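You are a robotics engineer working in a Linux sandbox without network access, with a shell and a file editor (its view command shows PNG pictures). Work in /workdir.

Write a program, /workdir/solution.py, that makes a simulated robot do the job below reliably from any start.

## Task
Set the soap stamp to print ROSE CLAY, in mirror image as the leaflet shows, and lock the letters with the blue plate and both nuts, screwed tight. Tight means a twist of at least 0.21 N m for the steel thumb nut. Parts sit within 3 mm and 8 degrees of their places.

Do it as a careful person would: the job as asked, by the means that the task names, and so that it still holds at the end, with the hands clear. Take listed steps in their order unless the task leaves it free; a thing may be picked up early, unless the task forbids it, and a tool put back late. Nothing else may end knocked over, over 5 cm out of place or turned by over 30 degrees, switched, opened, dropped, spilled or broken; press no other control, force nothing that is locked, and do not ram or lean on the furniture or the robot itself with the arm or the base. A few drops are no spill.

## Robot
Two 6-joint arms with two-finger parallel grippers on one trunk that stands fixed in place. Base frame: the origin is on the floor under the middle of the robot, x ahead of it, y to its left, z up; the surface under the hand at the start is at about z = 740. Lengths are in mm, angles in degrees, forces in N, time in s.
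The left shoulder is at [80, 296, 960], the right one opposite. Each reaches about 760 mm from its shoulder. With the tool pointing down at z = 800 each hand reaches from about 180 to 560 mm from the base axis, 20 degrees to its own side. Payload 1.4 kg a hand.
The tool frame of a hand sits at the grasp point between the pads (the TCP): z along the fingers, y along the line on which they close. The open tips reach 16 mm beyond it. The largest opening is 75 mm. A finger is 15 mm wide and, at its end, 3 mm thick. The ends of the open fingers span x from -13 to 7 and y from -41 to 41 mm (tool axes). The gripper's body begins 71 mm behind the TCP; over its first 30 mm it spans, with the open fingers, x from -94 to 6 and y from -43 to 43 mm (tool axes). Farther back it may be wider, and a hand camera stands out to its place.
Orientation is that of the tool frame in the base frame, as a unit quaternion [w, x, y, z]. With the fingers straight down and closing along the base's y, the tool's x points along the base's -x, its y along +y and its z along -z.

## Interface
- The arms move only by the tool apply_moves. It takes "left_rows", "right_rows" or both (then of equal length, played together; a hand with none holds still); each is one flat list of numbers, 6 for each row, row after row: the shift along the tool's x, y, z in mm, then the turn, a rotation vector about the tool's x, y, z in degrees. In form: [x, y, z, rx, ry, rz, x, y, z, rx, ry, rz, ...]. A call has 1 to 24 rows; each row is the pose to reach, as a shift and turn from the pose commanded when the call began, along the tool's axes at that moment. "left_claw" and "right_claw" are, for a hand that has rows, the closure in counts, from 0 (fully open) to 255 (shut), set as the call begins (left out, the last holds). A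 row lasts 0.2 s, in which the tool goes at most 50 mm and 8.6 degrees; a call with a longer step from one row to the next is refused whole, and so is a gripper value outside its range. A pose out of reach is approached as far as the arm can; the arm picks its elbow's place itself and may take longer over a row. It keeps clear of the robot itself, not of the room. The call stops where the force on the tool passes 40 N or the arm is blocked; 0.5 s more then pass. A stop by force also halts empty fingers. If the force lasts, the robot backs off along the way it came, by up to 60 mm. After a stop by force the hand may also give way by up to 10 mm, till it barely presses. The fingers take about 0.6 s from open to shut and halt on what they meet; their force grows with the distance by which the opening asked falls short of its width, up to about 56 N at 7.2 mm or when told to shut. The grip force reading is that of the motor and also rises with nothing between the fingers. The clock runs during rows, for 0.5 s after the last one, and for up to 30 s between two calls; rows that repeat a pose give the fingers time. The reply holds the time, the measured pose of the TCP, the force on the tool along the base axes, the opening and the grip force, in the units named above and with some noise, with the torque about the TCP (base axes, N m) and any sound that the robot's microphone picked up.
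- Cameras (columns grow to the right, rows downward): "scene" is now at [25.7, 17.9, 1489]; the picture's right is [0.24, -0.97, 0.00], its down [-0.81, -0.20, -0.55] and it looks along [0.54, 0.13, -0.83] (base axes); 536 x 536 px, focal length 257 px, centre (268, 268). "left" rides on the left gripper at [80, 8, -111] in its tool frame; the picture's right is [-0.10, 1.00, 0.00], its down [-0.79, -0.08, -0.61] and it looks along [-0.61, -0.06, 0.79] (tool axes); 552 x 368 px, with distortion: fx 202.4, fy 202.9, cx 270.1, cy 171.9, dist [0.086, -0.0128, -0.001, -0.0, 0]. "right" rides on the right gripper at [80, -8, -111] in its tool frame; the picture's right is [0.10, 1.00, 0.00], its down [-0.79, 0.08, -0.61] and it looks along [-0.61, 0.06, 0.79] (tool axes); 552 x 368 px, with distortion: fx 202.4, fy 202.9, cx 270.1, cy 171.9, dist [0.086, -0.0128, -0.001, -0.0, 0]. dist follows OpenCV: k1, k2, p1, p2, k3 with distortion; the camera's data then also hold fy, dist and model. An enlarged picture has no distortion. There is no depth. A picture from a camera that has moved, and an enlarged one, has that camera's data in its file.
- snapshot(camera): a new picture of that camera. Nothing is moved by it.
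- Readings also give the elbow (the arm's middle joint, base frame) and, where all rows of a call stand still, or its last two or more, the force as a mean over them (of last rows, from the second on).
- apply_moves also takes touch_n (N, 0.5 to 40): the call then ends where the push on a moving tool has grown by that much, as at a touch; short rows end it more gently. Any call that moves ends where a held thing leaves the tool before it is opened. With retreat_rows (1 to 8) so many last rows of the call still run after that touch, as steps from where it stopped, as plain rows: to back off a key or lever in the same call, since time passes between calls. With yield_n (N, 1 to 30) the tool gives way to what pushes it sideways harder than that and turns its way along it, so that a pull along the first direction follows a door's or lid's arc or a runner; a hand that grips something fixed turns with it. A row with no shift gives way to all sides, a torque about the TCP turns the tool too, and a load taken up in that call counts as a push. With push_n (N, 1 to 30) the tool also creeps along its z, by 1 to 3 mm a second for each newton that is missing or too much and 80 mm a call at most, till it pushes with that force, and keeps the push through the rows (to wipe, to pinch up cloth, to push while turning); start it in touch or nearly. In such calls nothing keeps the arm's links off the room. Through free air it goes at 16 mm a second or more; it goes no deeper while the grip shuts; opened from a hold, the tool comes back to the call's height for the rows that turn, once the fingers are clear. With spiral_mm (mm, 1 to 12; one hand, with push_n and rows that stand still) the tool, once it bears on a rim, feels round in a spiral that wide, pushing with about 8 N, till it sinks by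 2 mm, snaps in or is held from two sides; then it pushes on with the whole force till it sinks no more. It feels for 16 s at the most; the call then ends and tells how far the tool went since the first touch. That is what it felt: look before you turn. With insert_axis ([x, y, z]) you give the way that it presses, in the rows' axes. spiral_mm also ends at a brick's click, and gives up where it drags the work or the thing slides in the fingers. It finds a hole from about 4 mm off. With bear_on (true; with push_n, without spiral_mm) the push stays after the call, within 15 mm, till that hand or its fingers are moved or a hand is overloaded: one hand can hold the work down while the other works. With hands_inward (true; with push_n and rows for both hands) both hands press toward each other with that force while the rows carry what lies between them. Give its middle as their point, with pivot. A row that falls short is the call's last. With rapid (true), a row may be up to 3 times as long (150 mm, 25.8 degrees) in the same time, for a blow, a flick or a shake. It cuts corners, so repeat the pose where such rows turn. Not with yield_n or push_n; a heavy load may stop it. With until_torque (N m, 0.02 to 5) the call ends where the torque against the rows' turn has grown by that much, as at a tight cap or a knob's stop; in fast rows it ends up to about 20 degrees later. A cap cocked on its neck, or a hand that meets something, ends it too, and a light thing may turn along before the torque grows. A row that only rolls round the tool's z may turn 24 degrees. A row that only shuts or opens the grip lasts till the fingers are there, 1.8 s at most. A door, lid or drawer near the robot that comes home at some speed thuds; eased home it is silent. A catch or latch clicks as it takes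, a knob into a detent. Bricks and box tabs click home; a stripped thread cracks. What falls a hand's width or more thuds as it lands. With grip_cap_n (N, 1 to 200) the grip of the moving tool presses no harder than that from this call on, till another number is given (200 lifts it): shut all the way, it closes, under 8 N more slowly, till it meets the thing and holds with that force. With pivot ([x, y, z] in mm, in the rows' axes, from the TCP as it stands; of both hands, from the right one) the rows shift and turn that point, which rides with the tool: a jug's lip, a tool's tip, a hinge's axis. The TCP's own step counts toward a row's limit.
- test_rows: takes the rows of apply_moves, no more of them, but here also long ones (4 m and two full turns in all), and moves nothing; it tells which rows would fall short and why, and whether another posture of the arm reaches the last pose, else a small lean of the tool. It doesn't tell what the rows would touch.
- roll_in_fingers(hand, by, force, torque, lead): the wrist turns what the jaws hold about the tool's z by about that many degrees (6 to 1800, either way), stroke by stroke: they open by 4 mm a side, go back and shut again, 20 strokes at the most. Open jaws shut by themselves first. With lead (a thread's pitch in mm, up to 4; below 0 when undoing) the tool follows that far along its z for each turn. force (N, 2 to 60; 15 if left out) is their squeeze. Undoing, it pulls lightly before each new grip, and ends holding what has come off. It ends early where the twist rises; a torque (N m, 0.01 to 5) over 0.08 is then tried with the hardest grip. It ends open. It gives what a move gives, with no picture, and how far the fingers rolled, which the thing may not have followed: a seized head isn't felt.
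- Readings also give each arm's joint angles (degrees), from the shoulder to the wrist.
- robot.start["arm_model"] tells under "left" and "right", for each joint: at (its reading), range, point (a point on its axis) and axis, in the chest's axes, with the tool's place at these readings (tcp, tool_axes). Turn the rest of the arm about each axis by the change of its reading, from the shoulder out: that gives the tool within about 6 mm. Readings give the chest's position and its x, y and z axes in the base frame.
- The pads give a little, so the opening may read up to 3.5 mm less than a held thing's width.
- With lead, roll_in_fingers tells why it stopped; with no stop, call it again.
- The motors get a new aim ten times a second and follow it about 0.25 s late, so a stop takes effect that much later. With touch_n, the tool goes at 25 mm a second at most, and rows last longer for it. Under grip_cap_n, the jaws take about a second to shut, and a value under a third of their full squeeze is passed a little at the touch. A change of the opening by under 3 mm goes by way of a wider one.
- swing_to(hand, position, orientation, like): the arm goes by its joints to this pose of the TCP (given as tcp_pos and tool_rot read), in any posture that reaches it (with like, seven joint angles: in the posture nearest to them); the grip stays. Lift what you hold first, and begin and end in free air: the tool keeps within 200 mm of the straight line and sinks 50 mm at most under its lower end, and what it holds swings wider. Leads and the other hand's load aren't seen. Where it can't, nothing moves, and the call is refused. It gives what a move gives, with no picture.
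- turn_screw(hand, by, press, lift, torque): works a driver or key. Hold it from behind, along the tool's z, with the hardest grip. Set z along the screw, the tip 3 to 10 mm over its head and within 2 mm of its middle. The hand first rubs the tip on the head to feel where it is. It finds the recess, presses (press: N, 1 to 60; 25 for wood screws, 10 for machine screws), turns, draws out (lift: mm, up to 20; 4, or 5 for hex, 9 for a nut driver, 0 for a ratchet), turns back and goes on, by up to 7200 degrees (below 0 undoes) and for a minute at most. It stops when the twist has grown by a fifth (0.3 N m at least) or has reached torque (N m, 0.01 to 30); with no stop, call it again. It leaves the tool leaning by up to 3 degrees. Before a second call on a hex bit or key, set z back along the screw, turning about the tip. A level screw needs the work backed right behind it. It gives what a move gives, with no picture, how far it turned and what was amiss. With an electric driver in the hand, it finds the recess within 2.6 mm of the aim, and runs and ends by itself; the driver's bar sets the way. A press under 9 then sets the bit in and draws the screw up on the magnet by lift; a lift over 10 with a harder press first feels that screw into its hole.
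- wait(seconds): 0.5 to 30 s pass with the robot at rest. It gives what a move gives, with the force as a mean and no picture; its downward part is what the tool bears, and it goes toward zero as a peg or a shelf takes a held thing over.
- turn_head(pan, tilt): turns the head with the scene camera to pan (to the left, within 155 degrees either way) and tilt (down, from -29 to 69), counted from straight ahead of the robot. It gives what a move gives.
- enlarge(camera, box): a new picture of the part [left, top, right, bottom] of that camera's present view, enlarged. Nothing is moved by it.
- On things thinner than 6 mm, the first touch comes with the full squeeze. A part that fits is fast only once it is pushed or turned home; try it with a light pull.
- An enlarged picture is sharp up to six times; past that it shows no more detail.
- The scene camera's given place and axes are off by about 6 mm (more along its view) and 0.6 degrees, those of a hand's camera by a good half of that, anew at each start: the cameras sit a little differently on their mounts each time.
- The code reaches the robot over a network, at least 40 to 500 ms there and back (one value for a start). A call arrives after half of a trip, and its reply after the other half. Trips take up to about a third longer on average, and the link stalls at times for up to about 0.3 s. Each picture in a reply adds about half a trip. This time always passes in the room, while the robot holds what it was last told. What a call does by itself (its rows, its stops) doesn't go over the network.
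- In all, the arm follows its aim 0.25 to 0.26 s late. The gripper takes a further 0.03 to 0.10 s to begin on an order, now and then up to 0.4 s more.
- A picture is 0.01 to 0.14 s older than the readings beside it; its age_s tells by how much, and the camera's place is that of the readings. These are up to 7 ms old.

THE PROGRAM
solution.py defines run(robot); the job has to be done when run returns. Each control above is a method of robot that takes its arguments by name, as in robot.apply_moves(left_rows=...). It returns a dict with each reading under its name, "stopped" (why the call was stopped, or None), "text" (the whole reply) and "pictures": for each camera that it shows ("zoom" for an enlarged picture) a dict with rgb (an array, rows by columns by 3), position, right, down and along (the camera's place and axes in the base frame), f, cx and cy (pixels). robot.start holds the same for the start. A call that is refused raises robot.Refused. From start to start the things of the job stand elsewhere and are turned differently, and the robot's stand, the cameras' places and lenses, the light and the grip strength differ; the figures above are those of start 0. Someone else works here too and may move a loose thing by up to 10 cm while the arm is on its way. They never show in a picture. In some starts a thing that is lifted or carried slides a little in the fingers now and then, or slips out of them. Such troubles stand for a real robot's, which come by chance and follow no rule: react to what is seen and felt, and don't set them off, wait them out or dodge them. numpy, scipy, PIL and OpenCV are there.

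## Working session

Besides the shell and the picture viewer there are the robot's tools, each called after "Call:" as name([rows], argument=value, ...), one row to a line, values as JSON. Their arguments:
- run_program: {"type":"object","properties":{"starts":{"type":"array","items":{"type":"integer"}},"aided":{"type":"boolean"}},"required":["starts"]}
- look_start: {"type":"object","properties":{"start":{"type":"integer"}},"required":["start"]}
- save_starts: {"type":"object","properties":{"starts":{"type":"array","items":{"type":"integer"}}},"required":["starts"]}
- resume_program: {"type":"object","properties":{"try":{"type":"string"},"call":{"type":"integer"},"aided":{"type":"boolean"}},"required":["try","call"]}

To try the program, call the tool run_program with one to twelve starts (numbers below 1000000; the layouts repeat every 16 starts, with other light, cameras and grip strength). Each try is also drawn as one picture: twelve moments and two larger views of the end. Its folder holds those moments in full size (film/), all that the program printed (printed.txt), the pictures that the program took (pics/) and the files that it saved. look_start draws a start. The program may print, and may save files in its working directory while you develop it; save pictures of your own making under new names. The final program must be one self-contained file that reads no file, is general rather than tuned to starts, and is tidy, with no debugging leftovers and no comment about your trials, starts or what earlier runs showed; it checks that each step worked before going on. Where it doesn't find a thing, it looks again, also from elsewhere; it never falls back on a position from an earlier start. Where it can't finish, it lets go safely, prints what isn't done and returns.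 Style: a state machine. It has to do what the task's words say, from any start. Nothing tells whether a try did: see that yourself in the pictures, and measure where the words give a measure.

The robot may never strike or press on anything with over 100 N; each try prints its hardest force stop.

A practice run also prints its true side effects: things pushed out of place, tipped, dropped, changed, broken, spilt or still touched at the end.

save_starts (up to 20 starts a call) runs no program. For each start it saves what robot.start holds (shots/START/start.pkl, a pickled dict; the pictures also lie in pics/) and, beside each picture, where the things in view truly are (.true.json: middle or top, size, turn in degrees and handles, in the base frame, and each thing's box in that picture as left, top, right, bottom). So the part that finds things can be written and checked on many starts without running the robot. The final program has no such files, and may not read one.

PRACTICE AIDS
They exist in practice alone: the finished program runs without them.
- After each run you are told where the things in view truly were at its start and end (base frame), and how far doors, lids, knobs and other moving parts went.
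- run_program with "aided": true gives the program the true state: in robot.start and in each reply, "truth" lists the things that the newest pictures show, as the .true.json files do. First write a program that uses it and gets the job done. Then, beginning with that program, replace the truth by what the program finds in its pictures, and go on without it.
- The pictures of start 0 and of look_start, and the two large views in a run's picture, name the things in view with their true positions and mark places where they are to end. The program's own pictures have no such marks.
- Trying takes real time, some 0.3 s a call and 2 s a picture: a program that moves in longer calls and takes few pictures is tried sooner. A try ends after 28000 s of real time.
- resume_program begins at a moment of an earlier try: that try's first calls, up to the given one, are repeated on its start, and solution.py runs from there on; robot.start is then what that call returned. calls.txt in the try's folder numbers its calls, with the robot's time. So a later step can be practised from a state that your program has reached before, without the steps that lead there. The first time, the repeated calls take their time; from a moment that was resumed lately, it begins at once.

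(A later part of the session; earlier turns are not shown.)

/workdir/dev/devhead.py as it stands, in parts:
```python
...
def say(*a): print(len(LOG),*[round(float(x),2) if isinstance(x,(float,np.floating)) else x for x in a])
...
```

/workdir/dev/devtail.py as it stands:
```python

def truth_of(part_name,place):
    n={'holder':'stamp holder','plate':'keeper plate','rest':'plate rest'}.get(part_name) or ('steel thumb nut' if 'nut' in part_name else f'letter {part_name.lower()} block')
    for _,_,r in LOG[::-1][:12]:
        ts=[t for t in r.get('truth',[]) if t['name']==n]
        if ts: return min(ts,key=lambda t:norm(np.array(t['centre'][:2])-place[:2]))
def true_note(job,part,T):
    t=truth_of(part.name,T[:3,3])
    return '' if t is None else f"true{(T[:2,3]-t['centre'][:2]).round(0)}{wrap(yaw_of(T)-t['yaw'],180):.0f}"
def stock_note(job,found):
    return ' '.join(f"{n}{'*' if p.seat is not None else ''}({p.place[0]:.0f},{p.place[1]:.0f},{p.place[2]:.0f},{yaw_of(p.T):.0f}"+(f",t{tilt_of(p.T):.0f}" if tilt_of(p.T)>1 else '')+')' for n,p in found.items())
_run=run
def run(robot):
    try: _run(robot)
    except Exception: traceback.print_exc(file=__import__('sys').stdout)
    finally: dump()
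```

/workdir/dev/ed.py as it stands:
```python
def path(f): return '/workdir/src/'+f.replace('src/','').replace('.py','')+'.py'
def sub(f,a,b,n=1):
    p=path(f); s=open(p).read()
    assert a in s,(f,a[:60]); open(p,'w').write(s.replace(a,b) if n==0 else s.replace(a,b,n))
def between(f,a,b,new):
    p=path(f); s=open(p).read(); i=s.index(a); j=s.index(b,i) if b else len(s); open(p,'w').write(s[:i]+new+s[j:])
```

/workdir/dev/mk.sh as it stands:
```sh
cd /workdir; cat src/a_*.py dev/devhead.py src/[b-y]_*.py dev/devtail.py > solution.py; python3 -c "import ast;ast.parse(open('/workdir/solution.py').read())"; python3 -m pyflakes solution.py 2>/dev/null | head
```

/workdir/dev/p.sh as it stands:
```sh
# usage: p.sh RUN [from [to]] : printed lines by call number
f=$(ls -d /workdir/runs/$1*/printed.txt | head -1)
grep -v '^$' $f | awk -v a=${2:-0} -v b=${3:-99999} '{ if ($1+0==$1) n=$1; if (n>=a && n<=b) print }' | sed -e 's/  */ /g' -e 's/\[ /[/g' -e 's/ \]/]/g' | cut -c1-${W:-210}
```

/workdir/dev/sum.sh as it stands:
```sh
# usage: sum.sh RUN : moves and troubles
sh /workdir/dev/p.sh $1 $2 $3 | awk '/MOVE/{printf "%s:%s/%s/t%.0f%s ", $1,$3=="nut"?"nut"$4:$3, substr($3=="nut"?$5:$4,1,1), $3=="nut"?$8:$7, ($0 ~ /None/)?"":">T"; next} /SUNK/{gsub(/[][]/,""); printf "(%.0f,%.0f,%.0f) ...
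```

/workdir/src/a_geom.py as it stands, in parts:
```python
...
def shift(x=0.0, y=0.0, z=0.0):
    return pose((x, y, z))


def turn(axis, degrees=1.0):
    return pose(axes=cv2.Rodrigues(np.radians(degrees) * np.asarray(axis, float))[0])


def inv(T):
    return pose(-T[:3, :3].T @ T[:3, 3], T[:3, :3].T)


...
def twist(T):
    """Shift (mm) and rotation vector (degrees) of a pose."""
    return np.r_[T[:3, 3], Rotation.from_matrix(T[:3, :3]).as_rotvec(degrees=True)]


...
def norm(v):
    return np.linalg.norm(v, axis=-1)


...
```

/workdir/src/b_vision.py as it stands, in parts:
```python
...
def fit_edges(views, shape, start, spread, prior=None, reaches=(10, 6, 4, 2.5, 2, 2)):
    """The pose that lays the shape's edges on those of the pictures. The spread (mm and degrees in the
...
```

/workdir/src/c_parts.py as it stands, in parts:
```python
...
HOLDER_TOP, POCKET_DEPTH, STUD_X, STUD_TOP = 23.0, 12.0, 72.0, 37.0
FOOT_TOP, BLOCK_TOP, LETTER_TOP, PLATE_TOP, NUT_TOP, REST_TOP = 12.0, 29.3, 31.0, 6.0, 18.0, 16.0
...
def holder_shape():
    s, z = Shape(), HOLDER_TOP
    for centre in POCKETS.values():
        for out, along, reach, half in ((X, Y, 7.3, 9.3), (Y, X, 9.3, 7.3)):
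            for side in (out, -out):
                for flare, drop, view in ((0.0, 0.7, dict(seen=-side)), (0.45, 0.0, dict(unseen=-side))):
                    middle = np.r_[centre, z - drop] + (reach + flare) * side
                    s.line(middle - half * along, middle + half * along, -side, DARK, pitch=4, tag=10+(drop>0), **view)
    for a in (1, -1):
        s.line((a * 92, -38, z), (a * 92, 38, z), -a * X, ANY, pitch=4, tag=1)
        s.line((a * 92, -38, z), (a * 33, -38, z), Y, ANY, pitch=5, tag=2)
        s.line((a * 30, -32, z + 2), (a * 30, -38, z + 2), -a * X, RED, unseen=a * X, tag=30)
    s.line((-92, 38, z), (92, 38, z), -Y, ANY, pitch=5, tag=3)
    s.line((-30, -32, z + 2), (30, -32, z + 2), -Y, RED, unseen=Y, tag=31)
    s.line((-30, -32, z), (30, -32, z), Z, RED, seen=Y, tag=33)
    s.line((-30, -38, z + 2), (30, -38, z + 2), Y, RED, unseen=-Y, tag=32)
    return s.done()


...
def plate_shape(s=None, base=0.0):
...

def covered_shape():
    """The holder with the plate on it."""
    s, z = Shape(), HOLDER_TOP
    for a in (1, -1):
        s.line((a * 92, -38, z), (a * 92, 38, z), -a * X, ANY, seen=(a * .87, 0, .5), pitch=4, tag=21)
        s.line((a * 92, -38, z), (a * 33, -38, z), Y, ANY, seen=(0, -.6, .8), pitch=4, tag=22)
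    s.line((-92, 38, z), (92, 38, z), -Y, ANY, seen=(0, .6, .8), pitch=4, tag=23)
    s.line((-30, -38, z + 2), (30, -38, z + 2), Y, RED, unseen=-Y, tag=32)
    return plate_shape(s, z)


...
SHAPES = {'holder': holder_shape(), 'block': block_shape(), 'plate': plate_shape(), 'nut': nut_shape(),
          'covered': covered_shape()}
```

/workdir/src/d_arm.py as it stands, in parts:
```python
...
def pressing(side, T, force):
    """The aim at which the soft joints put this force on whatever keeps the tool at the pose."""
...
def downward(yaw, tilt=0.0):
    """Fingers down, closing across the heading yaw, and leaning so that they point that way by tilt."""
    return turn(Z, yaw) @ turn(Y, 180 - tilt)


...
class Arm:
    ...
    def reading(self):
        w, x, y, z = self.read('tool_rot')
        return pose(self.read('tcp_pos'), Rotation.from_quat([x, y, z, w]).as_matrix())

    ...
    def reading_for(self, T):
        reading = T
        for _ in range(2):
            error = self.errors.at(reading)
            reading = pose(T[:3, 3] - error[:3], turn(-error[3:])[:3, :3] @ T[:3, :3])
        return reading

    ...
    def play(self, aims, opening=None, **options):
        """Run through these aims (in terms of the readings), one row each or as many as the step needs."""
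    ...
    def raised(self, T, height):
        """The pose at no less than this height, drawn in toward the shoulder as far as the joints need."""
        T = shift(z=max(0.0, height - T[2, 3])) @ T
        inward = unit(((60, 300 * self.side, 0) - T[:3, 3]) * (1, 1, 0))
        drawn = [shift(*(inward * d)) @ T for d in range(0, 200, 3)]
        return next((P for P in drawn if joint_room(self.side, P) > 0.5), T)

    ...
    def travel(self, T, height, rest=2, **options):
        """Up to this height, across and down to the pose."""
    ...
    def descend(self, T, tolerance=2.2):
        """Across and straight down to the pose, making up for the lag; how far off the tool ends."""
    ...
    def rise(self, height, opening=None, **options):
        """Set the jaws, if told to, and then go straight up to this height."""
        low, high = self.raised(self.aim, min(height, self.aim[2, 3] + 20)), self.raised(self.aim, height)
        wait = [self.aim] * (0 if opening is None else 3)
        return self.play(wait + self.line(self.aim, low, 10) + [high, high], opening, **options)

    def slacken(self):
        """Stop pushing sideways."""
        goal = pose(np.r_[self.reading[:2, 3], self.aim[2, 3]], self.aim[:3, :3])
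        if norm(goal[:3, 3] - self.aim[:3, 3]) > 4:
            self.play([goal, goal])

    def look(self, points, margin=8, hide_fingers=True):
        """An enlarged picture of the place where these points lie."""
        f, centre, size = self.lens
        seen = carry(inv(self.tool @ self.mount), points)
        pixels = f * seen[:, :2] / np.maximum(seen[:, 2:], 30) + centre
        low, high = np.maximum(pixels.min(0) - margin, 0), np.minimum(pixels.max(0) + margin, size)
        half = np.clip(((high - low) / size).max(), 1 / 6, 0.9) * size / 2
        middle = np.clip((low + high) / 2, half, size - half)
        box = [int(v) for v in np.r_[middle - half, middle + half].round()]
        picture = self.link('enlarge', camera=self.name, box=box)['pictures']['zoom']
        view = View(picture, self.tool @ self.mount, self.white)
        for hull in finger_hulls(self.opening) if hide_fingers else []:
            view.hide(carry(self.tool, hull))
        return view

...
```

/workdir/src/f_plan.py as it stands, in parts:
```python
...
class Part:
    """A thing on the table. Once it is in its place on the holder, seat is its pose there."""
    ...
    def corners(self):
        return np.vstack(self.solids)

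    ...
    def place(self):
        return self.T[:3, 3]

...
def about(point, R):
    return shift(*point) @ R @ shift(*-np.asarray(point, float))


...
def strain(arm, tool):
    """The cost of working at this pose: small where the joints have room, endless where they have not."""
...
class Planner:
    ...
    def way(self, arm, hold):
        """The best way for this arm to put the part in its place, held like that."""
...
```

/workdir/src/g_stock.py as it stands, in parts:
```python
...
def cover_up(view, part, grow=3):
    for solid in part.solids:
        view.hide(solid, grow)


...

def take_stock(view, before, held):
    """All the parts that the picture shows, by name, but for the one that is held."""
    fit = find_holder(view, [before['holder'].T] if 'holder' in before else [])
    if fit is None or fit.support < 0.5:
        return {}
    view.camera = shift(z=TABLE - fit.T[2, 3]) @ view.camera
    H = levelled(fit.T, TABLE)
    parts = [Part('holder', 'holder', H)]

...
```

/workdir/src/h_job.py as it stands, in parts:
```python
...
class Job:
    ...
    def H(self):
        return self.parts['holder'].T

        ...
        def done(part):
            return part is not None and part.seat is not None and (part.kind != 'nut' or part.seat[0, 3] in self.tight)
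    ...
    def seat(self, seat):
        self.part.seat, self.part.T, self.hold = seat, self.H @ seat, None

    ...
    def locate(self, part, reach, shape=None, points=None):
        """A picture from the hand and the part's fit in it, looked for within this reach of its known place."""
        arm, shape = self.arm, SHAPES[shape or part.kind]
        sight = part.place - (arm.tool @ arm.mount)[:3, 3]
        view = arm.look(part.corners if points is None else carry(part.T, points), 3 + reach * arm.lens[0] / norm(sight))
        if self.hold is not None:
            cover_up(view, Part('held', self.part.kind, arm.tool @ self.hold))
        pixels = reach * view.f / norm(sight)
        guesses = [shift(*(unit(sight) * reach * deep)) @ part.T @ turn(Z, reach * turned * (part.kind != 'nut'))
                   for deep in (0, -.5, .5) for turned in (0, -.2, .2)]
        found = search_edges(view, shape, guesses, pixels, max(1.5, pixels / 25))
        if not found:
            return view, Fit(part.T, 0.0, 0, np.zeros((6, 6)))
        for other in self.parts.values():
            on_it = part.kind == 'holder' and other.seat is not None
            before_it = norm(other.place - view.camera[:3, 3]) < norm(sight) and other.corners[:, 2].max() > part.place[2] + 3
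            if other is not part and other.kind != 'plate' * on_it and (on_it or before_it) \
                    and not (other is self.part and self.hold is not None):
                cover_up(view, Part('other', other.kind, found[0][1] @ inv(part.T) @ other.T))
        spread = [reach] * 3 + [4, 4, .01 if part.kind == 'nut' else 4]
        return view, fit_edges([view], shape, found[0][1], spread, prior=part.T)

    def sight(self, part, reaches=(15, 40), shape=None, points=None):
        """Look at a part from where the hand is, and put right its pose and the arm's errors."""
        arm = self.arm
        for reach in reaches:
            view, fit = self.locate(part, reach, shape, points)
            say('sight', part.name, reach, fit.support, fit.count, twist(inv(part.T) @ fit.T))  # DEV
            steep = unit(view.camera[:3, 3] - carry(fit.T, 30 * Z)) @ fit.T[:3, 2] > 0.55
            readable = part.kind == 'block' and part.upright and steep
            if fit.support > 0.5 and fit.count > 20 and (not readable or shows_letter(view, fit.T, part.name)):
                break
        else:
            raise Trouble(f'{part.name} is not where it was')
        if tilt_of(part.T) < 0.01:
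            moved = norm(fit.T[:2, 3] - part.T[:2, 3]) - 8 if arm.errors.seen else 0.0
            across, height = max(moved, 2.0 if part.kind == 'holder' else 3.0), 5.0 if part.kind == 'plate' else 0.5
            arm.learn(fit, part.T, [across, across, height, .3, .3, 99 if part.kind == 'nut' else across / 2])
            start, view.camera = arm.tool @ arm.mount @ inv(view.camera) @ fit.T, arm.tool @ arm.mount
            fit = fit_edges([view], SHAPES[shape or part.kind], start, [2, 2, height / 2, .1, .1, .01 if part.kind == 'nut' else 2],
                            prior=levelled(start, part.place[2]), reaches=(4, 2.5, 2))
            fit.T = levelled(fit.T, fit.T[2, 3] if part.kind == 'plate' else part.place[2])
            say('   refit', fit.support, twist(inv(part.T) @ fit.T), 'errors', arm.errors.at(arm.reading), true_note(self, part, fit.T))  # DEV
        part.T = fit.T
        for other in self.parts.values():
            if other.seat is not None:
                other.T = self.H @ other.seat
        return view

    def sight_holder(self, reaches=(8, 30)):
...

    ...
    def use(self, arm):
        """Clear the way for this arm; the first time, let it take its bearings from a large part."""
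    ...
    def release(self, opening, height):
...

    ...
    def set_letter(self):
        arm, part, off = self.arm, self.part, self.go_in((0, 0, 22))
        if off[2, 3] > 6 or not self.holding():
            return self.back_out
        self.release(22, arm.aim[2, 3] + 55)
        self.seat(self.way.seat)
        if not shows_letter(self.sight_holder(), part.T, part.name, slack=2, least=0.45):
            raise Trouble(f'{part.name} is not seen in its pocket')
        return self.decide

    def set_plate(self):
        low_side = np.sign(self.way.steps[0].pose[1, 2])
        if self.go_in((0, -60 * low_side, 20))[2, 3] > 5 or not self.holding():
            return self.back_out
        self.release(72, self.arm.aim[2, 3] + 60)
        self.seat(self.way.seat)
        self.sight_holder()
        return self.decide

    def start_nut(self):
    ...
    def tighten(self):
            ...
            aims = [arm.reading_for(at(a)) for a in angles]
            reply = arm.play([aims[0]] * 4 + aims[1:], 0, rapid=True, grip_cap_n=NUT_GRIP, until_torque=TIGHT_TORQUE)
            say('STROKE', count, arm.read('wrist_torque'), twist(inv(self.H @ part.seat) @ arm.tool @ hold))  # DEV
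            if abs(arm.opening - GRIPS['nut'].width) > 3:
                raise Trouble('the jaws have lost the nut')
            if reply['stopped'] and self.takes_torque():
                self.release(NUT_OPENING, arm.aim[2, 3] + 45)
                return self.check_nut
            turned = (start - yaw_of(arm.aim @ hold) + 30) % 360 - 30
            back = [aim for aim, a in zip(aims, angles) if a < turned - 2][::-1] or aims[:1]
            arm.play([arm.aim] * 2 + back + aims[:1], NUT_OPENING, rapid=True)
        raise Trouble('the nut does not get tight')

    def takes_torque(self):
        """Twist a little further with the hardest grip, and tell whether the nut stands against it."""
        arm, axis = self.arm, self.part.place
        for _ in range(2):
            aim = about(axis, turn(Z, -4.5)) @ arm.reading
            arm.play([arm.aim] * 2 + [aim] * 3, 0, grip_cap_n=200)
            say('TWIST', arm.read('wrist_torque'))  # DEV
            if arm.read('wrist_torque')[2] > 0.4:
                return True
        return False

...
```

View /tmp/a.png

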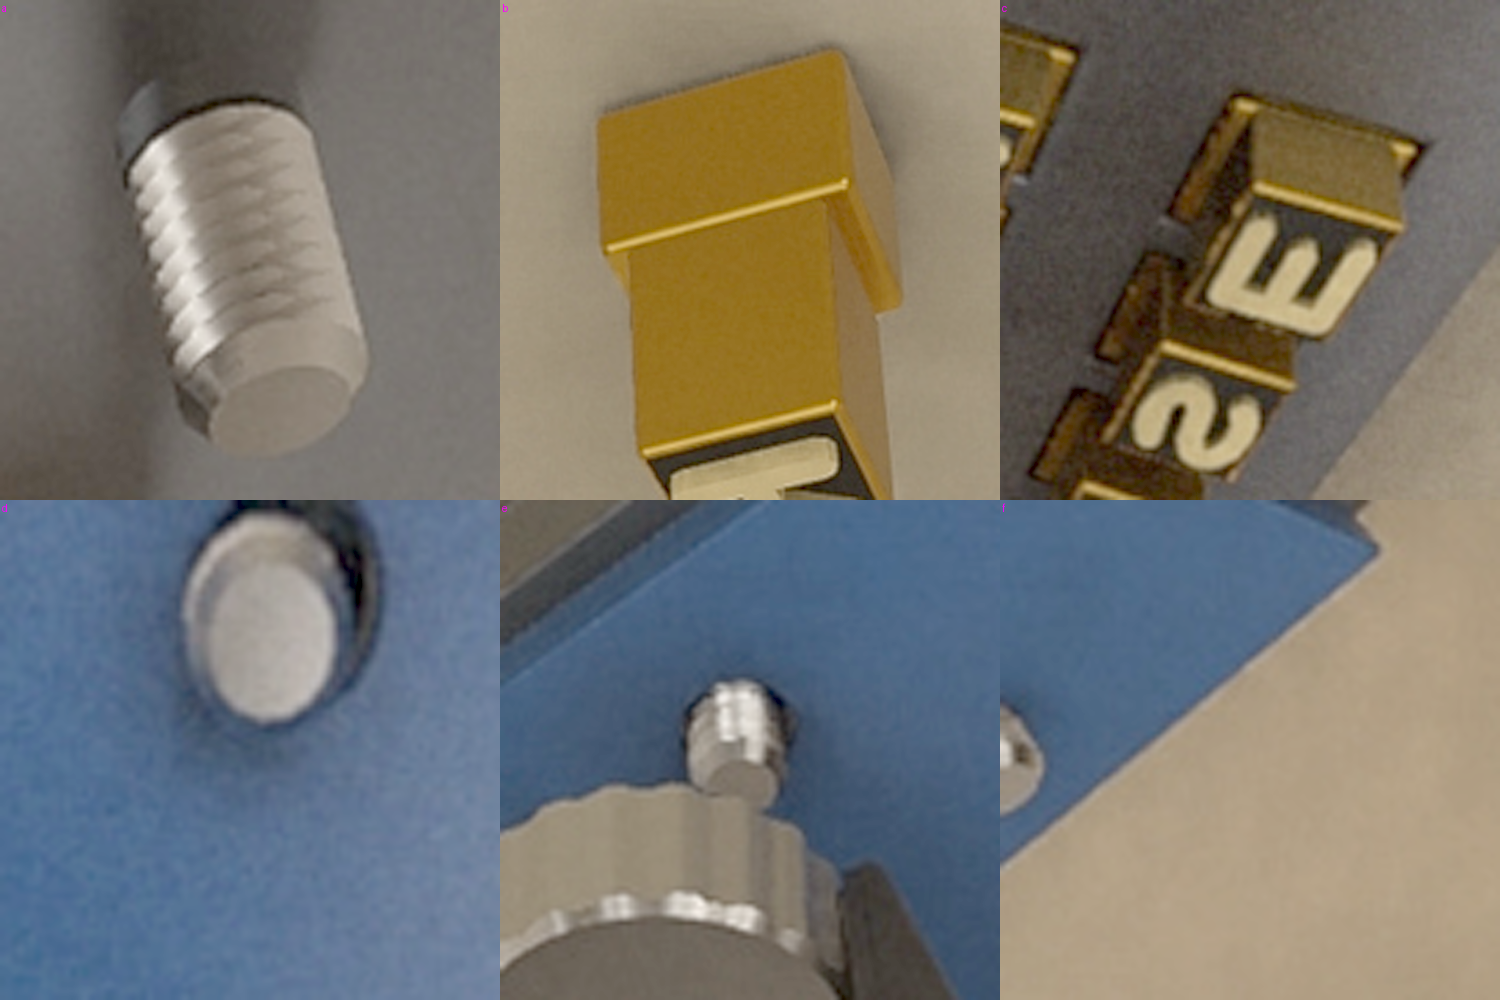

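```bash
cd /workdir; cat > /tmp/e2.py <<'E'
import sys; sys.path.insert(0,'dev')
from ed import *
between('d_arm',"    def slacken(self):","    def look(self",'''    def slacken(self):
        """Stop pushing."""
        if norm(self.reading[:3, 3] - self.aim[:3, 3]) > 5:
            self.play([self.reading] * 2)

''')
f='h_job'
sub(f,"""        self.release(72, self.arm.aim[2, 3] + 60)
        self.seat(self.way.seat)
        self.sight_holder()
        return self.decide
""","""        self.release(72, self.arm.reading[2, 3] + 45)
        self.seat(self.way.seat)
        return self.press_plate

    def press_plate(self):
        \"\"\"Rub the plate home over the feet of the studs, with the shut fingers between the rows of letters.\"\"\"
        def tip(half, tilt):
            return self.H @ shift(z=HOLDER_TOP + PLATE_TOP) @ downward(half, tilt) @ shift(z=-15.5)

        _, arm, half, tilt = min(((strain(arm, tip(half, tilt)) + tilt / 20 + 2 * (arm is not self.arm), arm, half, tilt)
                                  for arm in self.arms for half in (0, 180) for tilt in (0, 10, 20, 30, 40)),
                                 key=lambda option: option[0])
        self.use(arm)
        arm.travel(arm.raised(tip(half, tilt), tip(half, tilt)[2, 3] + 30), arm.aim[2, 3], opening=0)
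        self.sight_holder((12, 40))
        arm.descend(shift(z=5) @ tip(half, tilt), tolerance=3)
        rubs = [4.5 * np.sin(a) * way for way in (Y, X, X) for a in np.arange(1, 8) * 2 * np.pi / 7]
        arm.play([pressing(arm.side, arm.reading_for(tip(half, tilt)), self.H[:3, :3] @ rub - 6 * Z)
                  for rub in [0 * X] * 2 + rubs + [0 * X]])
        say('PRESSED', twist(inv(tip(half, tilt)) @ arm.tool))  # DEV
        arm.slacken()
        arm.rise(arm.reading[2, 3] + 50)
        view = self.sight_holder()
        say('   plate height', plate_height(view, self.H))  # DEV
        return self.decide
""")
sub(f,"self.release(22, arm.aim[2, 3] + 55)","self.release(22, arm.reading[2, 3] + 50)")
sub(f,"""        for _ in range(2):
            aim = about(axis, turn(Z, -4.5)) @ arm.reading
            arm.play([arm.aim] * 2 + [aim] * 3, 0, grip_cap_n=200)""","""        for aim in [about(axis, turn(Z, -angle)) @ arm.reading for angle in (4.5, 7, 9.5)]:
            arm.play([arm.aim] * 2 + [aim] * 3, 0, grip_cap_n=200)""")
sub(f,"""            turned = (start""","""            self.tight.clear()
            turned = (start""")
between(f,"        for other in self.parts.values():\n            on_it","    def sight(self",'''        for other in self.parts.values():
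            on_it = part.kind == 'holder' and other.seat is not None
            before_it = norm(other.place - view.camera[:3, 3]) < norm(sight) and other.corners[:, 2].max() > part.place[2] + 3
            if other is not part and other.kind != 'plate' * on_it and (on_it or before_it) \\
                    and not (other is self.part and self.hold is not None):
                cover_up(view, Part('other', other.kind, found[0][1] @ inv(part.T) @ other.T))
        spread = [reach] * 3 + [4, 4, .01 if part.kind == 'nut' else 4]
        fits = [fit_edges([view], shape, T, spread, prior=part.T) for _, T, _ in found[:4]]
        return view, max(fits, key=lambda fit: fit.support * np.sqrt(fit.count))

''')
sub('g_stock',"def take_stock(",'''def plate_height(view, H):
    """How far the plate lies above the holder."""
    plate = fit_edges([view], SHAPES['plate'], H @ shift(z=HOLDER_TOP + 1), [1, 1, 3, .5, .5, .5], reaches=(4, 3, 2, 2))
    rim = fit_edges([view], SHAPES['rim'], H, [1, 1, 3, .2, .2, .2], reaches=(4, 3, 2, 2))
    say('   rim', rim.support, rim.count, twist(inv(H) @ rim.T), 'plate', plate.support, twist(inv(H) @ plate.T))  # DEV
    return (inv(rim.T) @ plate.T)[2, 3] - HOLDER_TOP


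def take_stock(''')
sub('c_parts','''def covered_shape():
    """The holder with the plate on it."""''','''def rim_shape():
    """What shows of the holder with the plate on it."""''')
sub('c_parts',"    return plate_shape(s, z)","    return s.done()")
sub('c_parts',"'covered': covered_shape()}","'rim': rim_shape(), 'covered': plate_shape(rim_shape(), HOLDER_TOP)}")
E
python3 /tmp/e2.py; sh dev/mk.sh
```

```text
(no output)
```

Call:
run_program(starts=[7,10], aided=true)

```text
start 7: the program ran to its end; ended at 190 s after 137 calls; force stops 0; side effects: stamp s is still touched; picture: runs/020_start7/film.png
truly, at the start (base frame, mm): stamp holder middle [289.0, 150.0, 759.0], turned 88.0 degrees; letter r block middle [628.0, 168.0, 755.0], turned -140.0 degrees; letter o block middle [380.0, -25.0, 755.0], turned 119.0 degrees; letter s block middle [648.0, -16.0, 755.0], turned -3.0 degrees; letter e block middle [491.0, 10.0, 755.0], turned 107.0 degrees; letter c block middle [545.0, 438.0, 755.0], turned -2.0 degrees; letter l block middle [561.0, -31.0, 755.0], turned -136.0 degrees; letter a block middle [435.0, 203.0, 755.0], turned 149.0 degrees; letter y block middle [578.0, 32.0, 755.0], turned -9.0 degrees; keeper plate middle [481.0, -127.0, 759.0], turned -72.0 degrees; steel thumb nut middle [481.0, 180.0, 749.0], turned -28.0 degrees; steel thumb nut middle [538.0, 142.0, 749.0], turned 102.0 degrees; plate rest middle [481.0, -127.0, 748.0], turned -72.0 degrees; letter k block middle [468.0, 345.0, 755.0], turned -90.0 degrees; letter t block middle [598.0, 345.0, 755.0], turned -90.0 degrees
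truly, at the end (base frame, mm): stamp holder middle [289.0, 150.0, 759.0], turned 89.0 degrees; letter r block middle [272.0, 179.0, 766.0], turned 89.0 degrees; letter o block middle [272.0, 160.0, 766.0], turned 89.0 degrees; letter s block middle [331.0, -28.0, 789.0], turned 0.0 degrees; letter e block middle [491.0, 10.0, 755.0], turned 107.0 degrees; letter c block middle [545.0, 438.0, 755.0], turned -2.0 degrees; letter l block middle [561.0, -31.0, 755.0], turned -136.0 degrees; letter a block middle [435.0, 203.0, 755.0], turned 149.0 degrees; letter y block middle [578.0, 32.0, 755.0], turned -9.0 degrees; keeper plate middle [481.0, -127.0, 759.0], turned -72.0 degrees; steel thumb nut middle [481.0, 180.0, 749.0], turned -28.0 degrees; steel thumb nut middle [538.0, 142.0, 749.0], turned 102.0 degrees; plate rest middle [481.0, -127.0, 748.0], turned -72.0 degrees; letter k block middle [468.0, 345.0, 755.0], turned -90.0 degrees; letter t block middle [598.0, 345.0, 755.0], turned -90.0 degrees

start 10: the program ran to its end; ended at 588 s after 378 calls; force stops 0; side effects: stamp nut is still touched; picture: runs/020_start10/film.png
truly, at the start (base frame, mm): stamp holder middle [529.0, 83.0, 759.0], turned 140.0 degrees; letter r block middle [503.0, 332.0, 755.0], turned 131.0 degrees; letter o block middle [625.0, 217.0, 755.0], turned -162.0 degrees; letter s block middle [676.0, 65.0, 755.0], turned 112.0 degrees; letter e block middle [475.0, 264.0, 755.0], turned -83.0 degrees; letter c block middle [431.0, 318.0, 755.0], turned 149.0 degrees; letter l block middle [348.0, 121.0, 755.0], turned 81.0 degrees; letter a block middle [589.0, 381.0, 755.0], turned 133.0 degrees; letter y block middle [575.0, 220.0, 755.0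], turned -136.0 degrees; keeper plate middle [627.0, -114.0, 759.0], turned -94.0 degrees; steel thumb nut middle [332.0, -103.0, 749.0], turned 43.0 degrees; steel thumb nut middle [477.0, -155.0, 749.0], turned 154.0 degrees; letter k block middle [468.0, 345.0, 755.0], turned -90.0 degrees; letter t block middle [598.0, 345.0, 755.0], turned -90.0 degrees; plate rest middle [627.0, -114.0, 748.0], turned -94.0 degrees
truly, at the end (base frame, mm): stamp holder middle [368.0, 143.0, 759.0], turned 104.0 degrees; letter r block middle [344.0, 167.0, 766.0], turned 104.0 degrees; letter o block middle [349.0, 149.0, 766.0], turned 104.0 degrees; letter e block middle [358.0, 112.0, 766.0], turned 105.0 degrees; letter c block middle [377.0, 175.0, 766.0], turned 105.0 degrees; letter l block middle [382.0, 157.0, 766.0], turned 104.0 degrees; letter y block middle [391.0, 120.0, 766.0], turned 104.0 degrees; keeper plate middle [368.0, 143.0, 766.0], turned 105.0 degrees; steel thumb nut middle [372.0, 69.0, 779.0], turned 45.0 degrees; steel thumb nut middle [477.0, -155.0, 749.0], turned 154.0 degrees; plate rest middle [626.0, -109.0, 748.0], turned -100.0 degrees; letter t block middle [598.0, 345.0, 755.0], turned -90.0 degrees; soap stamp leaflet middle [814.0, 56.0, 873.0], turned -91.0 degrees
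```

```bash
cd /workdir; sh dev/sum.sh 020_start7; sh dev/sum.sh 020_start10; sh dev/p.sh 020_start7 | grep 'hover\|SUNK'; sh dev/p.sh 020_start10 | grep 'hover\|SUNK\|PRESSED\|rim\|height\|PULL'
```

```text
2:SURVEY 16:R/l/t30 (2,-0,1) 31:O/r/t20 (-2,-0,0) 49:S/r/t48>T 
   !! right joints allow a turn about the tool's z of: [70.0, -170.0]

   !! chest position: [0.1, 0.0, 960.1]

   !! chest axes: [[1.0, 0.0, 0.0], [0.0, 1.0, 0.0], [0.0, 0.0, 1.0]]

   !! hea

   !! set_down: S does not get down to the table
62:SURVEY 73:S/r/t44>T 
   !! set_down: S does not get down to the table
80:SURVEY 91:S/r/t44>T 
   !! set_down: S does not get down to the table
98:SURVEY 109:S/r/t44>T 
   !! set_down: S does not get down to the table
116:SURVEY 127:S/r/t44>T 
   !! set_down: S does not get down to the table

   !! not done: S, E, C, L, A, Y, plate, nut 1, nut 2

   !! give_up: S does not get down to the table

2:SURVEY 16:DRAG 18:DRAG 
   !! drag: stopped in row 5 (left hand): the arm was blocked; the commanded pose is now the measured one
27:SURVEY 38:R/l/t20 (2,2,-3) 53:O/l/t20 55:O/l/t30 (-2,-1,-1) 70:S/l/t56>T 83:S/l/t20 (-1,-2,-2) 98:E/l/t10 (0,2,-4) 113:C/l/t20 (2,1,-1) 128:L/l/t20 (-1,3,-3) 143:A/l/t20 
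   !! pick: the hand does not get down to A
150:SURVEY 161:A/l/t30 
   !! pick: A is not where it was
166:SURVEY 177:A/l/t20 (1,1,-2) 192:Y/l/t20 
   !! pick: the hand does not get down to Y
199:SURVEY 210:Y/l/t10 (-0,1,-1) 225:SURVEY 236:plate/r/t48>T 240:plate/r/t48>T 251:plate/l/t0 (-3,-1,13) 265:plate/l/t-1 (-6,-0,12) 273:plate/l/t-4 (-4,-4,14) 281:plate/l/t-8 (-1,-1,-2) 296:nut1/l/t10 (-0,1,4) 313:nut1/l/t8 (-2,-3,4) 325:nut1/l/t8 (-1,-1,4) 337:nut1/l/t6 (-2,-4,4) 349:nut1/l/t5>T 356:nut1/l/t20 (2,1,4) 
   !! decide: no way found to move nut 1

   !! not done: nut 1, nut 2

   !! give_up: nut 1 does not get down to the table

27 hover est-plan [1.4 -2.2 -0.3] true-est [-3.4 0.6 -0.8] tilt 16/15
28 SUNK [2.16 -0.48 0.82 -0.33 -0.85 0.35]
45 hover est-plan [1. -1.6 0.4] true-est [1. -0.3 -0.5] tilt 17/15
46 SUNK [-2.11 -0.41 0.12 -0.04 0.34 -0.04]
49 hover est-plan [5.2 -0.2 -1.4] true-est [-0.8 -0.4 -0.7] tilt 15/14
50 SUNK [1.77 1.75 -2.96 0.44 -0.97 0.08]
66 hover est-plan [2. 1.5 -1.1] true-est [-0.7 -1.2 -1.] tilt 18/20
67 SUNK [-1.99 -1.37 -0.95 -0.92 0.2 0.02]
94 hover est-plan [0.9 2.4 0.6] true-est [0.1 -0.9 -0.6] tilt 17/18
95 SUNK [-1.49 -1.94 -1.52 -0.94 0.56 0.06]
109 hover est-plan [1.5 1.9 -0.5] true-est [1. -0.4 1.4] tilt 17/17
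110 SUNK [0.18 1.67 -4.08 0.76 -0.24 0.]
124 hover est-plan [1.3 1.9 -0.3] true-est [-2.1 -0.6 -0.8] tilt 15/13
125 SUNK [2.42 1.28 -1.36 0.55 -0.63 -0.3]
139 hover est-plan [1.9 1.3 0.2] true-est [1.2 -1. 0.7] tilt 18/18
140 SUNK [-0.6 2.79 -3.34 0.88 -0.01 -0.09]
188 hover est-plan [5.1 2.5 -1.5] true-est [0.7 -0.3 -0.6] tilt 18/18
189 SUNK [0.61 1.38 -2.39 0.89 -0.26 0.06]
221 hover est-plan [3.3 1.6 -0.4] true-est [0.9 -0.1 -0.7] tilt 18/17
222 SUNK [-0.15 0.82 -0.79 0.64 -0.31 0.12]
261 hover est-plan [3. 1. -1.6] true-est [0.1 -1.4 0.6] tilt 21/20
263 SUNK [-2.78 -1.49 12.97 0.33 1.12 -0.13]
269 hover est-plan [0.2 0.4 -1.5] true-est [1.1 0.4 0.6] tilt 23/22
271 SUNK [-6.22 -0.1 11.95 -0.51 1.42 0.24]
277 hover est-plan [1.9 0. -0.9] true-est [1.2 -0.4 -0.1] tilt 21/21
279 SUNK [-4.24 -3.87 13.77 -0.35 0.95 0.02]
285 hover est-plan [1. -2.2 -2.3] true-est [-1.5 -1.7 -0.6] tilt 23/22
287 SUNK [-0.81 -1.33 -2.12 0. 0.64 -0.18]
293 PRESSED [6.13 -3.52 1.54 0.87 1.15 -0.37]
296 rim 0.96 93 [0.04 0.07 0.06 0.01 0.03 0.07] plate 0.94 [-0.09 -0.51 23.43 0. 0.02 0.01]
296 plate height 0.37
307 hover est-plan [2.9 1.7 3.] true-est [-0.6 0.9 3.] tilt 2/2
310 SUNK [-0.03 1. 4.42 -0.17 -0.77 95.]
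311 PULL 6.2 [-2.95 -1.03 10.08 0.2 0.38 95.04]
319 hover est-plan [0.8 2.1 -3.] true-est [3.1 2.4 1.] tilt 3/2
322 SUNK [-2.42 -3.09 3.97 0.08 0.25 90.78]
323 PULL 6.4 [-8.38 -6.54 9.66 0.97 1.51 90.76]
331 hover est-plan [3. 0.9 0.6] true-est [-1.1 0.4 2.4] tilt 2/2
334 SUNK [-1.26 -1.46 4.49 -0.49 -0.29 95.38]
335 PULL 4.5 [-6. -4.47 8.53 -0.42 0.93 95.54]
343 hover est-plan [0.9 1.7 -2.3] true-est [3.5 2.1 2.3] tilt 2/2
346 SUNK [-2.29 -3.68 3.92 -0.18 0.14 90.77]
347 PULL 9.8 [-8.37 -6.57 12.75 0.6 2.18 90.8]
367 hover est-plan [3. 0. -1.3] true-est [0.2 1.8 0.3] tilt 2/2
370 SUNK [1.56 1.08 3.91 0.2 -1.25 90.63]
371 PULL 4.4 [-0.3 0.81 7.8 0.6 -0.34 90.7]
```

```bash
cd /workdir; F='letter [ROSECLAY] .*brass\|innov\|^$'; sh dev/p.sh 020_start7 49 62 | grep -v "$F" | cut -c1-260 | head -40; echo; sh dev/p.sh 020_start10 16 27 | grep -v "$F"; sh dev/p.sh 020_start10 143 150 | grep -v "$F";  sh dev/p.sh 020_start10 161 166 | grep -v "$F"; sh dev/p.sh 020_start10 192 199 | grep -v "$F"
```

```text
49 sight holder 8 0.93 169 [-0.18 -0.17 0.29 -0.11 0.2 0.13]
49 refit 0.92 [0.04 -0.08 0. 0. 0. 0.1] errors [-1.46 6.78 -1.29 1.09 -0.54 1.07] true[-0. 5.]-0
49 STATE decide O
49 MOVE S right 4.13 tilt 48.0 [332.31 -24. 740. 0. 0. 0.]
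49 STATE pick S
50 81.3s r n17 {'right_claw': 133} [641.5 -11. 806.4] err [-0.7 -0.6 0.5] [0.3 0.1 0.] F [-2.7 -1.5 1.4] op 36.0 
51 sight S 15 0.93 74 [1.87 1.54 -0.84 0.1 -1.04 -0.31]
51 refit 0.93 [0.62 0.43 -0. -0.01 0. -0.41] errors [0.2 5.12 1.2 0.01 -0.55 1.05] true[3. 7.]-0
52 83.9s r n7 {} [645.1 -10.1 774.2] err [1.6 -0.8 3.8] [0.1 -0.2 -0.1] F [-0.3 0.1 0.4] op 36.0 
53 85.0s r n2 {} [642.5 -10.4 768.5] err [1.2 -1.3 1.5] [0.1 -0.2 -0.1] F [3.8 1.7 -0.5] op 36.0 
54 86.1s r n2 {} [641.1 -9.5 768.] err [-0.5 -1. -1.4] [-0.1 0.1 -0.] F [-1.9 -1.3 -0.7] op 36.0 
55 88.8s r n9 {'grip_cap_n': 200, 'right_claw': 255} [639.2 -11.3 844.5] err [-2.4 -2.7 -8.6] [-0.7 1.1 0.] F [0.4 0.1 -1.7] op 13.1 
55 STATE deliver S
55 STATE set_down S
56 91.5s r n12 {} [321.3 -25. 848.] err [-1.1 -1. 40.1] [-0.5 0.6 -0.1] F [-1.4 -2.4 -1.6] op 13.1 {'right hand out of reach, approached as far as the arm can': "row 10 (row 10: the arm would meet the robot's b
56 REACH out of reach, approached as far as the arm can: row 10 (row 10: the arm would meet the robot's body; short by 42.0 mm and 0.0 degrees)
right joints allow a turn about the tool's z of: [70.0, -170.0]
chest position: [0.1, 0.0, 960.1]
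chest axes: [[1.0, 0.0, 0.0], [0.0, 1.0, 0.0], [0.0, 0.0, 1.0]]
hea
57 held S 0.84 37 [-0.66 0.39 -0.24 0.4 -3.99 -0.14] open 13.1
58 94.0s r n7 {} [324.4 -22.3 804.1] err [-1.8 1. 42.3] [-0. -0.1 0.2] F [-0.6 0.4 -0.2] op 13.1 
59 95.1s r n2 {} [325. -23.8 803.3] err [-1.9 1.4 41.5] [0. -0.1 0.] F [0.1 1.4 -0.6] op 13.1 
60 96.2s r n2 {} [324.9 -25. 802.6] err [-2.1 0.7 40.8] [-0.2 -0.1 -0.] F [-0.5 0.5 0.3] op 13.1 
set_down: S does not get down to the table
60 STATE recover S
61 97.3s r n2 {} [322.8 -26.9 841.8] err [-2.1 -1.9 39.2] [-0. 0.3 0.1] F [1.6 1.3 -1.6] op 13.1 
62 98.9s r n5 {} [322.7 -27.2 888.] err [-2.1 -2.2 36.7] [-0.4 0.5 -0.] F [0.2 0. -2.3] op 13.1 
62 STATE survey S

16 plate 0.99 [-200.59 89.09 16.4 0.51 -0.13 -53.7]
16 SURVEY holder(529,80,740,140) plate(626,-117,756,86) rest(626,-117,740,86) K(467,343,740,-89) T(597,343,740,-89) Y(574,217,740,-137) C(430,316,740,149) E(475,261,740,-82) O(625,214,740,18) R(503,330,740,131)
16 STATE decide None
16 STATE drag None
17 13.9s l n16 {} [513. 87.6 869.2] err [-2.5 0.9 4.2] [-0.2 -0.1 -0.3] F [-2.6 1. 0.3] op 75.0 
18 sight holder 45 0.96 214 [-22.78 0.68 13.43 -1.55 6.51 0.52]
18 refit 0.93 [0.32 0.26 0. 0. 0. 0.1] errors [-5.66 8.94 -9.91 3.08 5.57 -0.37] true[-0. -3.]0
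18 STATE decide None
18 STATE drag None
19 18.0s l n14 {'left_claw': 153} [473.3 128.4 816.8] err [-0.4 0.1 3.1] [-0. -0.6 0.3] F [0. -0.3 1.3] op 29.5 
20 sight holder 15 0.86 206 [0.17 0.92 0.05 -1.06 0.81 -0.07]
20 refit 0.86 [0.32 0.36 0. 0. 0. 0.02] errors [-5.08 9.3 -7.81 2.81 6.22 -0.33] true[-1. -3.]0
21 20.0s l n6 {} [475. 127.7 781.2] err [1.3 -0.4 2.5] [-0.2 -0.2 -0.2] F [-0.3 0.7 -0.7] op 29.5 
22 21.4s l n3 {'grip_cap_n': 200, 'left_claw': 255} [472.1 128.6 779.5] err [-1.5 0.5 0.7] [-0.1 0.3 -0.2] F [0.6 -0.1 0.6] op 7.6 
23 23.3s l n7 {} [461.7 134. 779.2] err [81.1 -52.9 19.5] [-10.8 -18. -3.7] F [10.8 -9.1 0.5] op 8.2 
23 DRAG [-8.09 5.87 0.] [-12.65 11.88 0.] [-2.29 -3.03 -0.74] -1.64
24 24.9s l n5 {} [414.5 165.3 777.6] err [85.4 -55.4 15.1] [-12. -18.3 -3.5] F [10. -7.7 2.7] op 7.5 
24 DRAG [-10.12 7.77 0.] [1.98 4.07 0.] [-1.16 0.31 0.09] -4.16
25 26.4s l n5 {} [387.4 186.7 778.8] err [91.5 -58.1 13.8] [-12.7 -18.9 -3.8] F [10.9 -8. 1.7] op 7.3 
25 DRAG [-9.8 8.43 0.] [-3.22 6.21 0.] [-1.58 -0.54 -0.2] -2.7
26 28.5s l n5 {} [362.1 212.7 782.6] err [105.5 -57.3 14.9] [-13. -21.7 -3.9] F [1. 0.1 2.3] op 7.3 stopped in row 5 (left hand): the arm was blocked; the commanded pose is now the measured {'stops so far': 1}
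drag: stopped in row 5 (left hand): the arm was blocked; the commanded pose is now the measured one
26 STATE recover None
27 30.6s l n7 {'left_claw': 196} [356.7 213. 838.9] err [-6.2 0.6 -7.2] [0.3 2. 0.3] F [0.6 0.4 -0.2] op 17.4 {'stops so far': 1}
27 STATE survey None
143 sight holder 8 0.92 94 [-1.26 1.45 0.24 -0.24 -0.32 -0.41]
143 refit 0.97 [-1.29 1.34 0. 0. 0. -0.28] errors [-4.91 6.03 -10.43 2.12 6.37 -0.36] true[-2. -4.]-0
143 STATE decide L
143 MOVE A left 0.16 tilt 20.0 None
143 STATE pick A
144 204.9s l n13 {'left_claw': 133} [578.5 385.8 797.6] err [-6.9 4.3 -10.6] [0.1 1.5 0.3] F [0.9 0.7 0.5] op 36.1 {'stops so far': 1}
145 sight A 15 0.86 66 [2.4 -3.08 -1.05 -0.16 -0.05 -0.12]
145 refit 0.8 [1.53 -1.79 -0. 0.01 -0. -0.09] errors [-6.1 -7.22 -7.74 -1.24 6.71 -0.4] true[-1. 0.]0
146 206.9s l n6 {} [582.5 382.4 772.] err [-9.2 2.7 -8.5] [0. 1.3 0.4] F [-0.8 0.1 1.1] op 36.1 {'stops so far': 1}
147 207.8s l n2 {} [581.8 382.9 770.6] err [-9.9 1.5 -10.] [-0.1 1.6 0.3] F [-0.2 0. 0.3] op 36.1 {'stops so far': 1}
148 208.8s l n2 {} [581.6 383.6 769.6] err [-10. 1.1 -11.1] [0.1 1.7 0.4] F [-2.5 -0.4 0.4] op 36.1 {'stops so far': 1}
pick: the hand does not get down to A
148 STATE recover A
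149 209.7s l n2 {} [573.3 384.9 761.8] err [-8.3 1.4 -8.6] [0.2 1.7 0.1] F [-1.5 -0.2 0.8] op 36.1 {'stops so far': 1}
150 212.2s l n9 {'left_claw': 98} [574.7 384.6 833.6] err [-6.8 1.1 -11.5] [0.1 1.7 0.1] F [-2.8 -0.3 -0.4] op 46.0 {'stops so far': 1}
150 STATE survey A
161 plate 0.99 [-319.24 144.31 17.17 0.52 -0.18 -62.21]
161 SURVEY holder(428,173,740,149) plate(627,-117,756,86) rest(627,-117,740,86) R*(395,173,751,149) O*(411,163,751,149) S*(428,153,751,149) E*(444,143,751,149) C*(413,202,751,149) L*(429,192,751,149) K(467,343,
161 STATE decide A
161 MOVE A left 0.48 tilt 29.99 None
161 STATE pick A
162 222.1s l n13 {'left_claw': 133} [572.4 385.6 799.] err [-11.5 3.1 -9.4] [0.2 1.9 0.4] F [-1.8 -0.8 1.4] op 36.0 {'stops so far': 1}
163 sight A 15 0.85 66 [4.75 -0.6 1.04 0.27 1.01 0.29]
164 sight A 40 0.91 66 [3.94 -0.7 0.23 -0.13 0.34 0.37]
pick: A is not where it was
164 STATE recover A
165 223.4s l n2 {} [562.8 386.9 789.4] err [-9.4 1.5 -10.4] [-0.1 1.7 0.1] F [1.1 0.5 -0.3] op 36.0 {'stops so far': 1}
166 225.6s l n7 {'left_claw': 99} [564. 386. 827.9] err [-8.2 0.5 -15.] [-0.1 2. 0.1] F [0.3 -0.4 -0.6] op 46.0 {'stops so far': 1}
166 STATE survey A
192 sight holder 8 0.95 86 [0.88 0.16 0.37 -0.36 0.38 -0.01]
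192 refit 0.92 [-0.2 0.25 0. 0. 0. -0.12] errors [-4.92 6.21 -9.68 2.2 6.35 -0.35] true[-3. -3.]-0
192 STATE decide A
192 MOVE Y left 0.08 tilt 20.01 None
192 STATE pick Y
193 258.8s l n16 {'left_claw': 133} [563. 214.1 797.9] err [-8.6 -0.9 -10.4] [0.1 1.9 -0.3] F [1. -0.8 1.1] op 36.1 {'stops so far': 1}
194 sight Y 15 0.94 59 [-0.91 -3.33 -1.54 -0.57 -0.08 1.04]
194 refit 0.82 [-0.12 -2.28 0. -0. 0.01 1.03] errors [-6.43 1.93 -8.92 1.29 6.95 -0.44] true[-2. -1.]0
195 260.8s l n6 {} [567.3 216.7 770.8] err [-8.9 -0.7 -9.8] [-0.1 1.4 0.1] F [0.3 -0.2 1.3] op 36.1 {'stops so far': 1}
196 261.8s l n2 {} [567. 216.5 769.2] err [-9.2 -0.6 -11.4] [-0.1 1.6 0.] F [-2.5 0. -0.8] op 36.1 {'stops so far': 1}
197 262.7s l n2 {} [567. 216.6 769.2] err [-9.2 -0.5 -11.4] [-0.1 1.6 0.] F [-2.6 0.4 0.3] op 36.1 {'stops so far': 1}
pick: the hand does not get down to Y
197 STATE recover Y
198 263.7s l n2 {} [558.9 217. 759.4] err [-8. 0.3 -10.6] [-0.1 1.6 0.2] F [-0.6 -0.8 0.2] op 36.1 {'stops so far': 1}
199 266.1s l n9 {'left_claw': 98} [558.1 216.5 827.1] err [-8.8 -0.3 -17.] [0.2 2.2 0.] F [9.4 -2. 0.] op 46.2 {'stops so far': 1}
199 STATE survey Y
```

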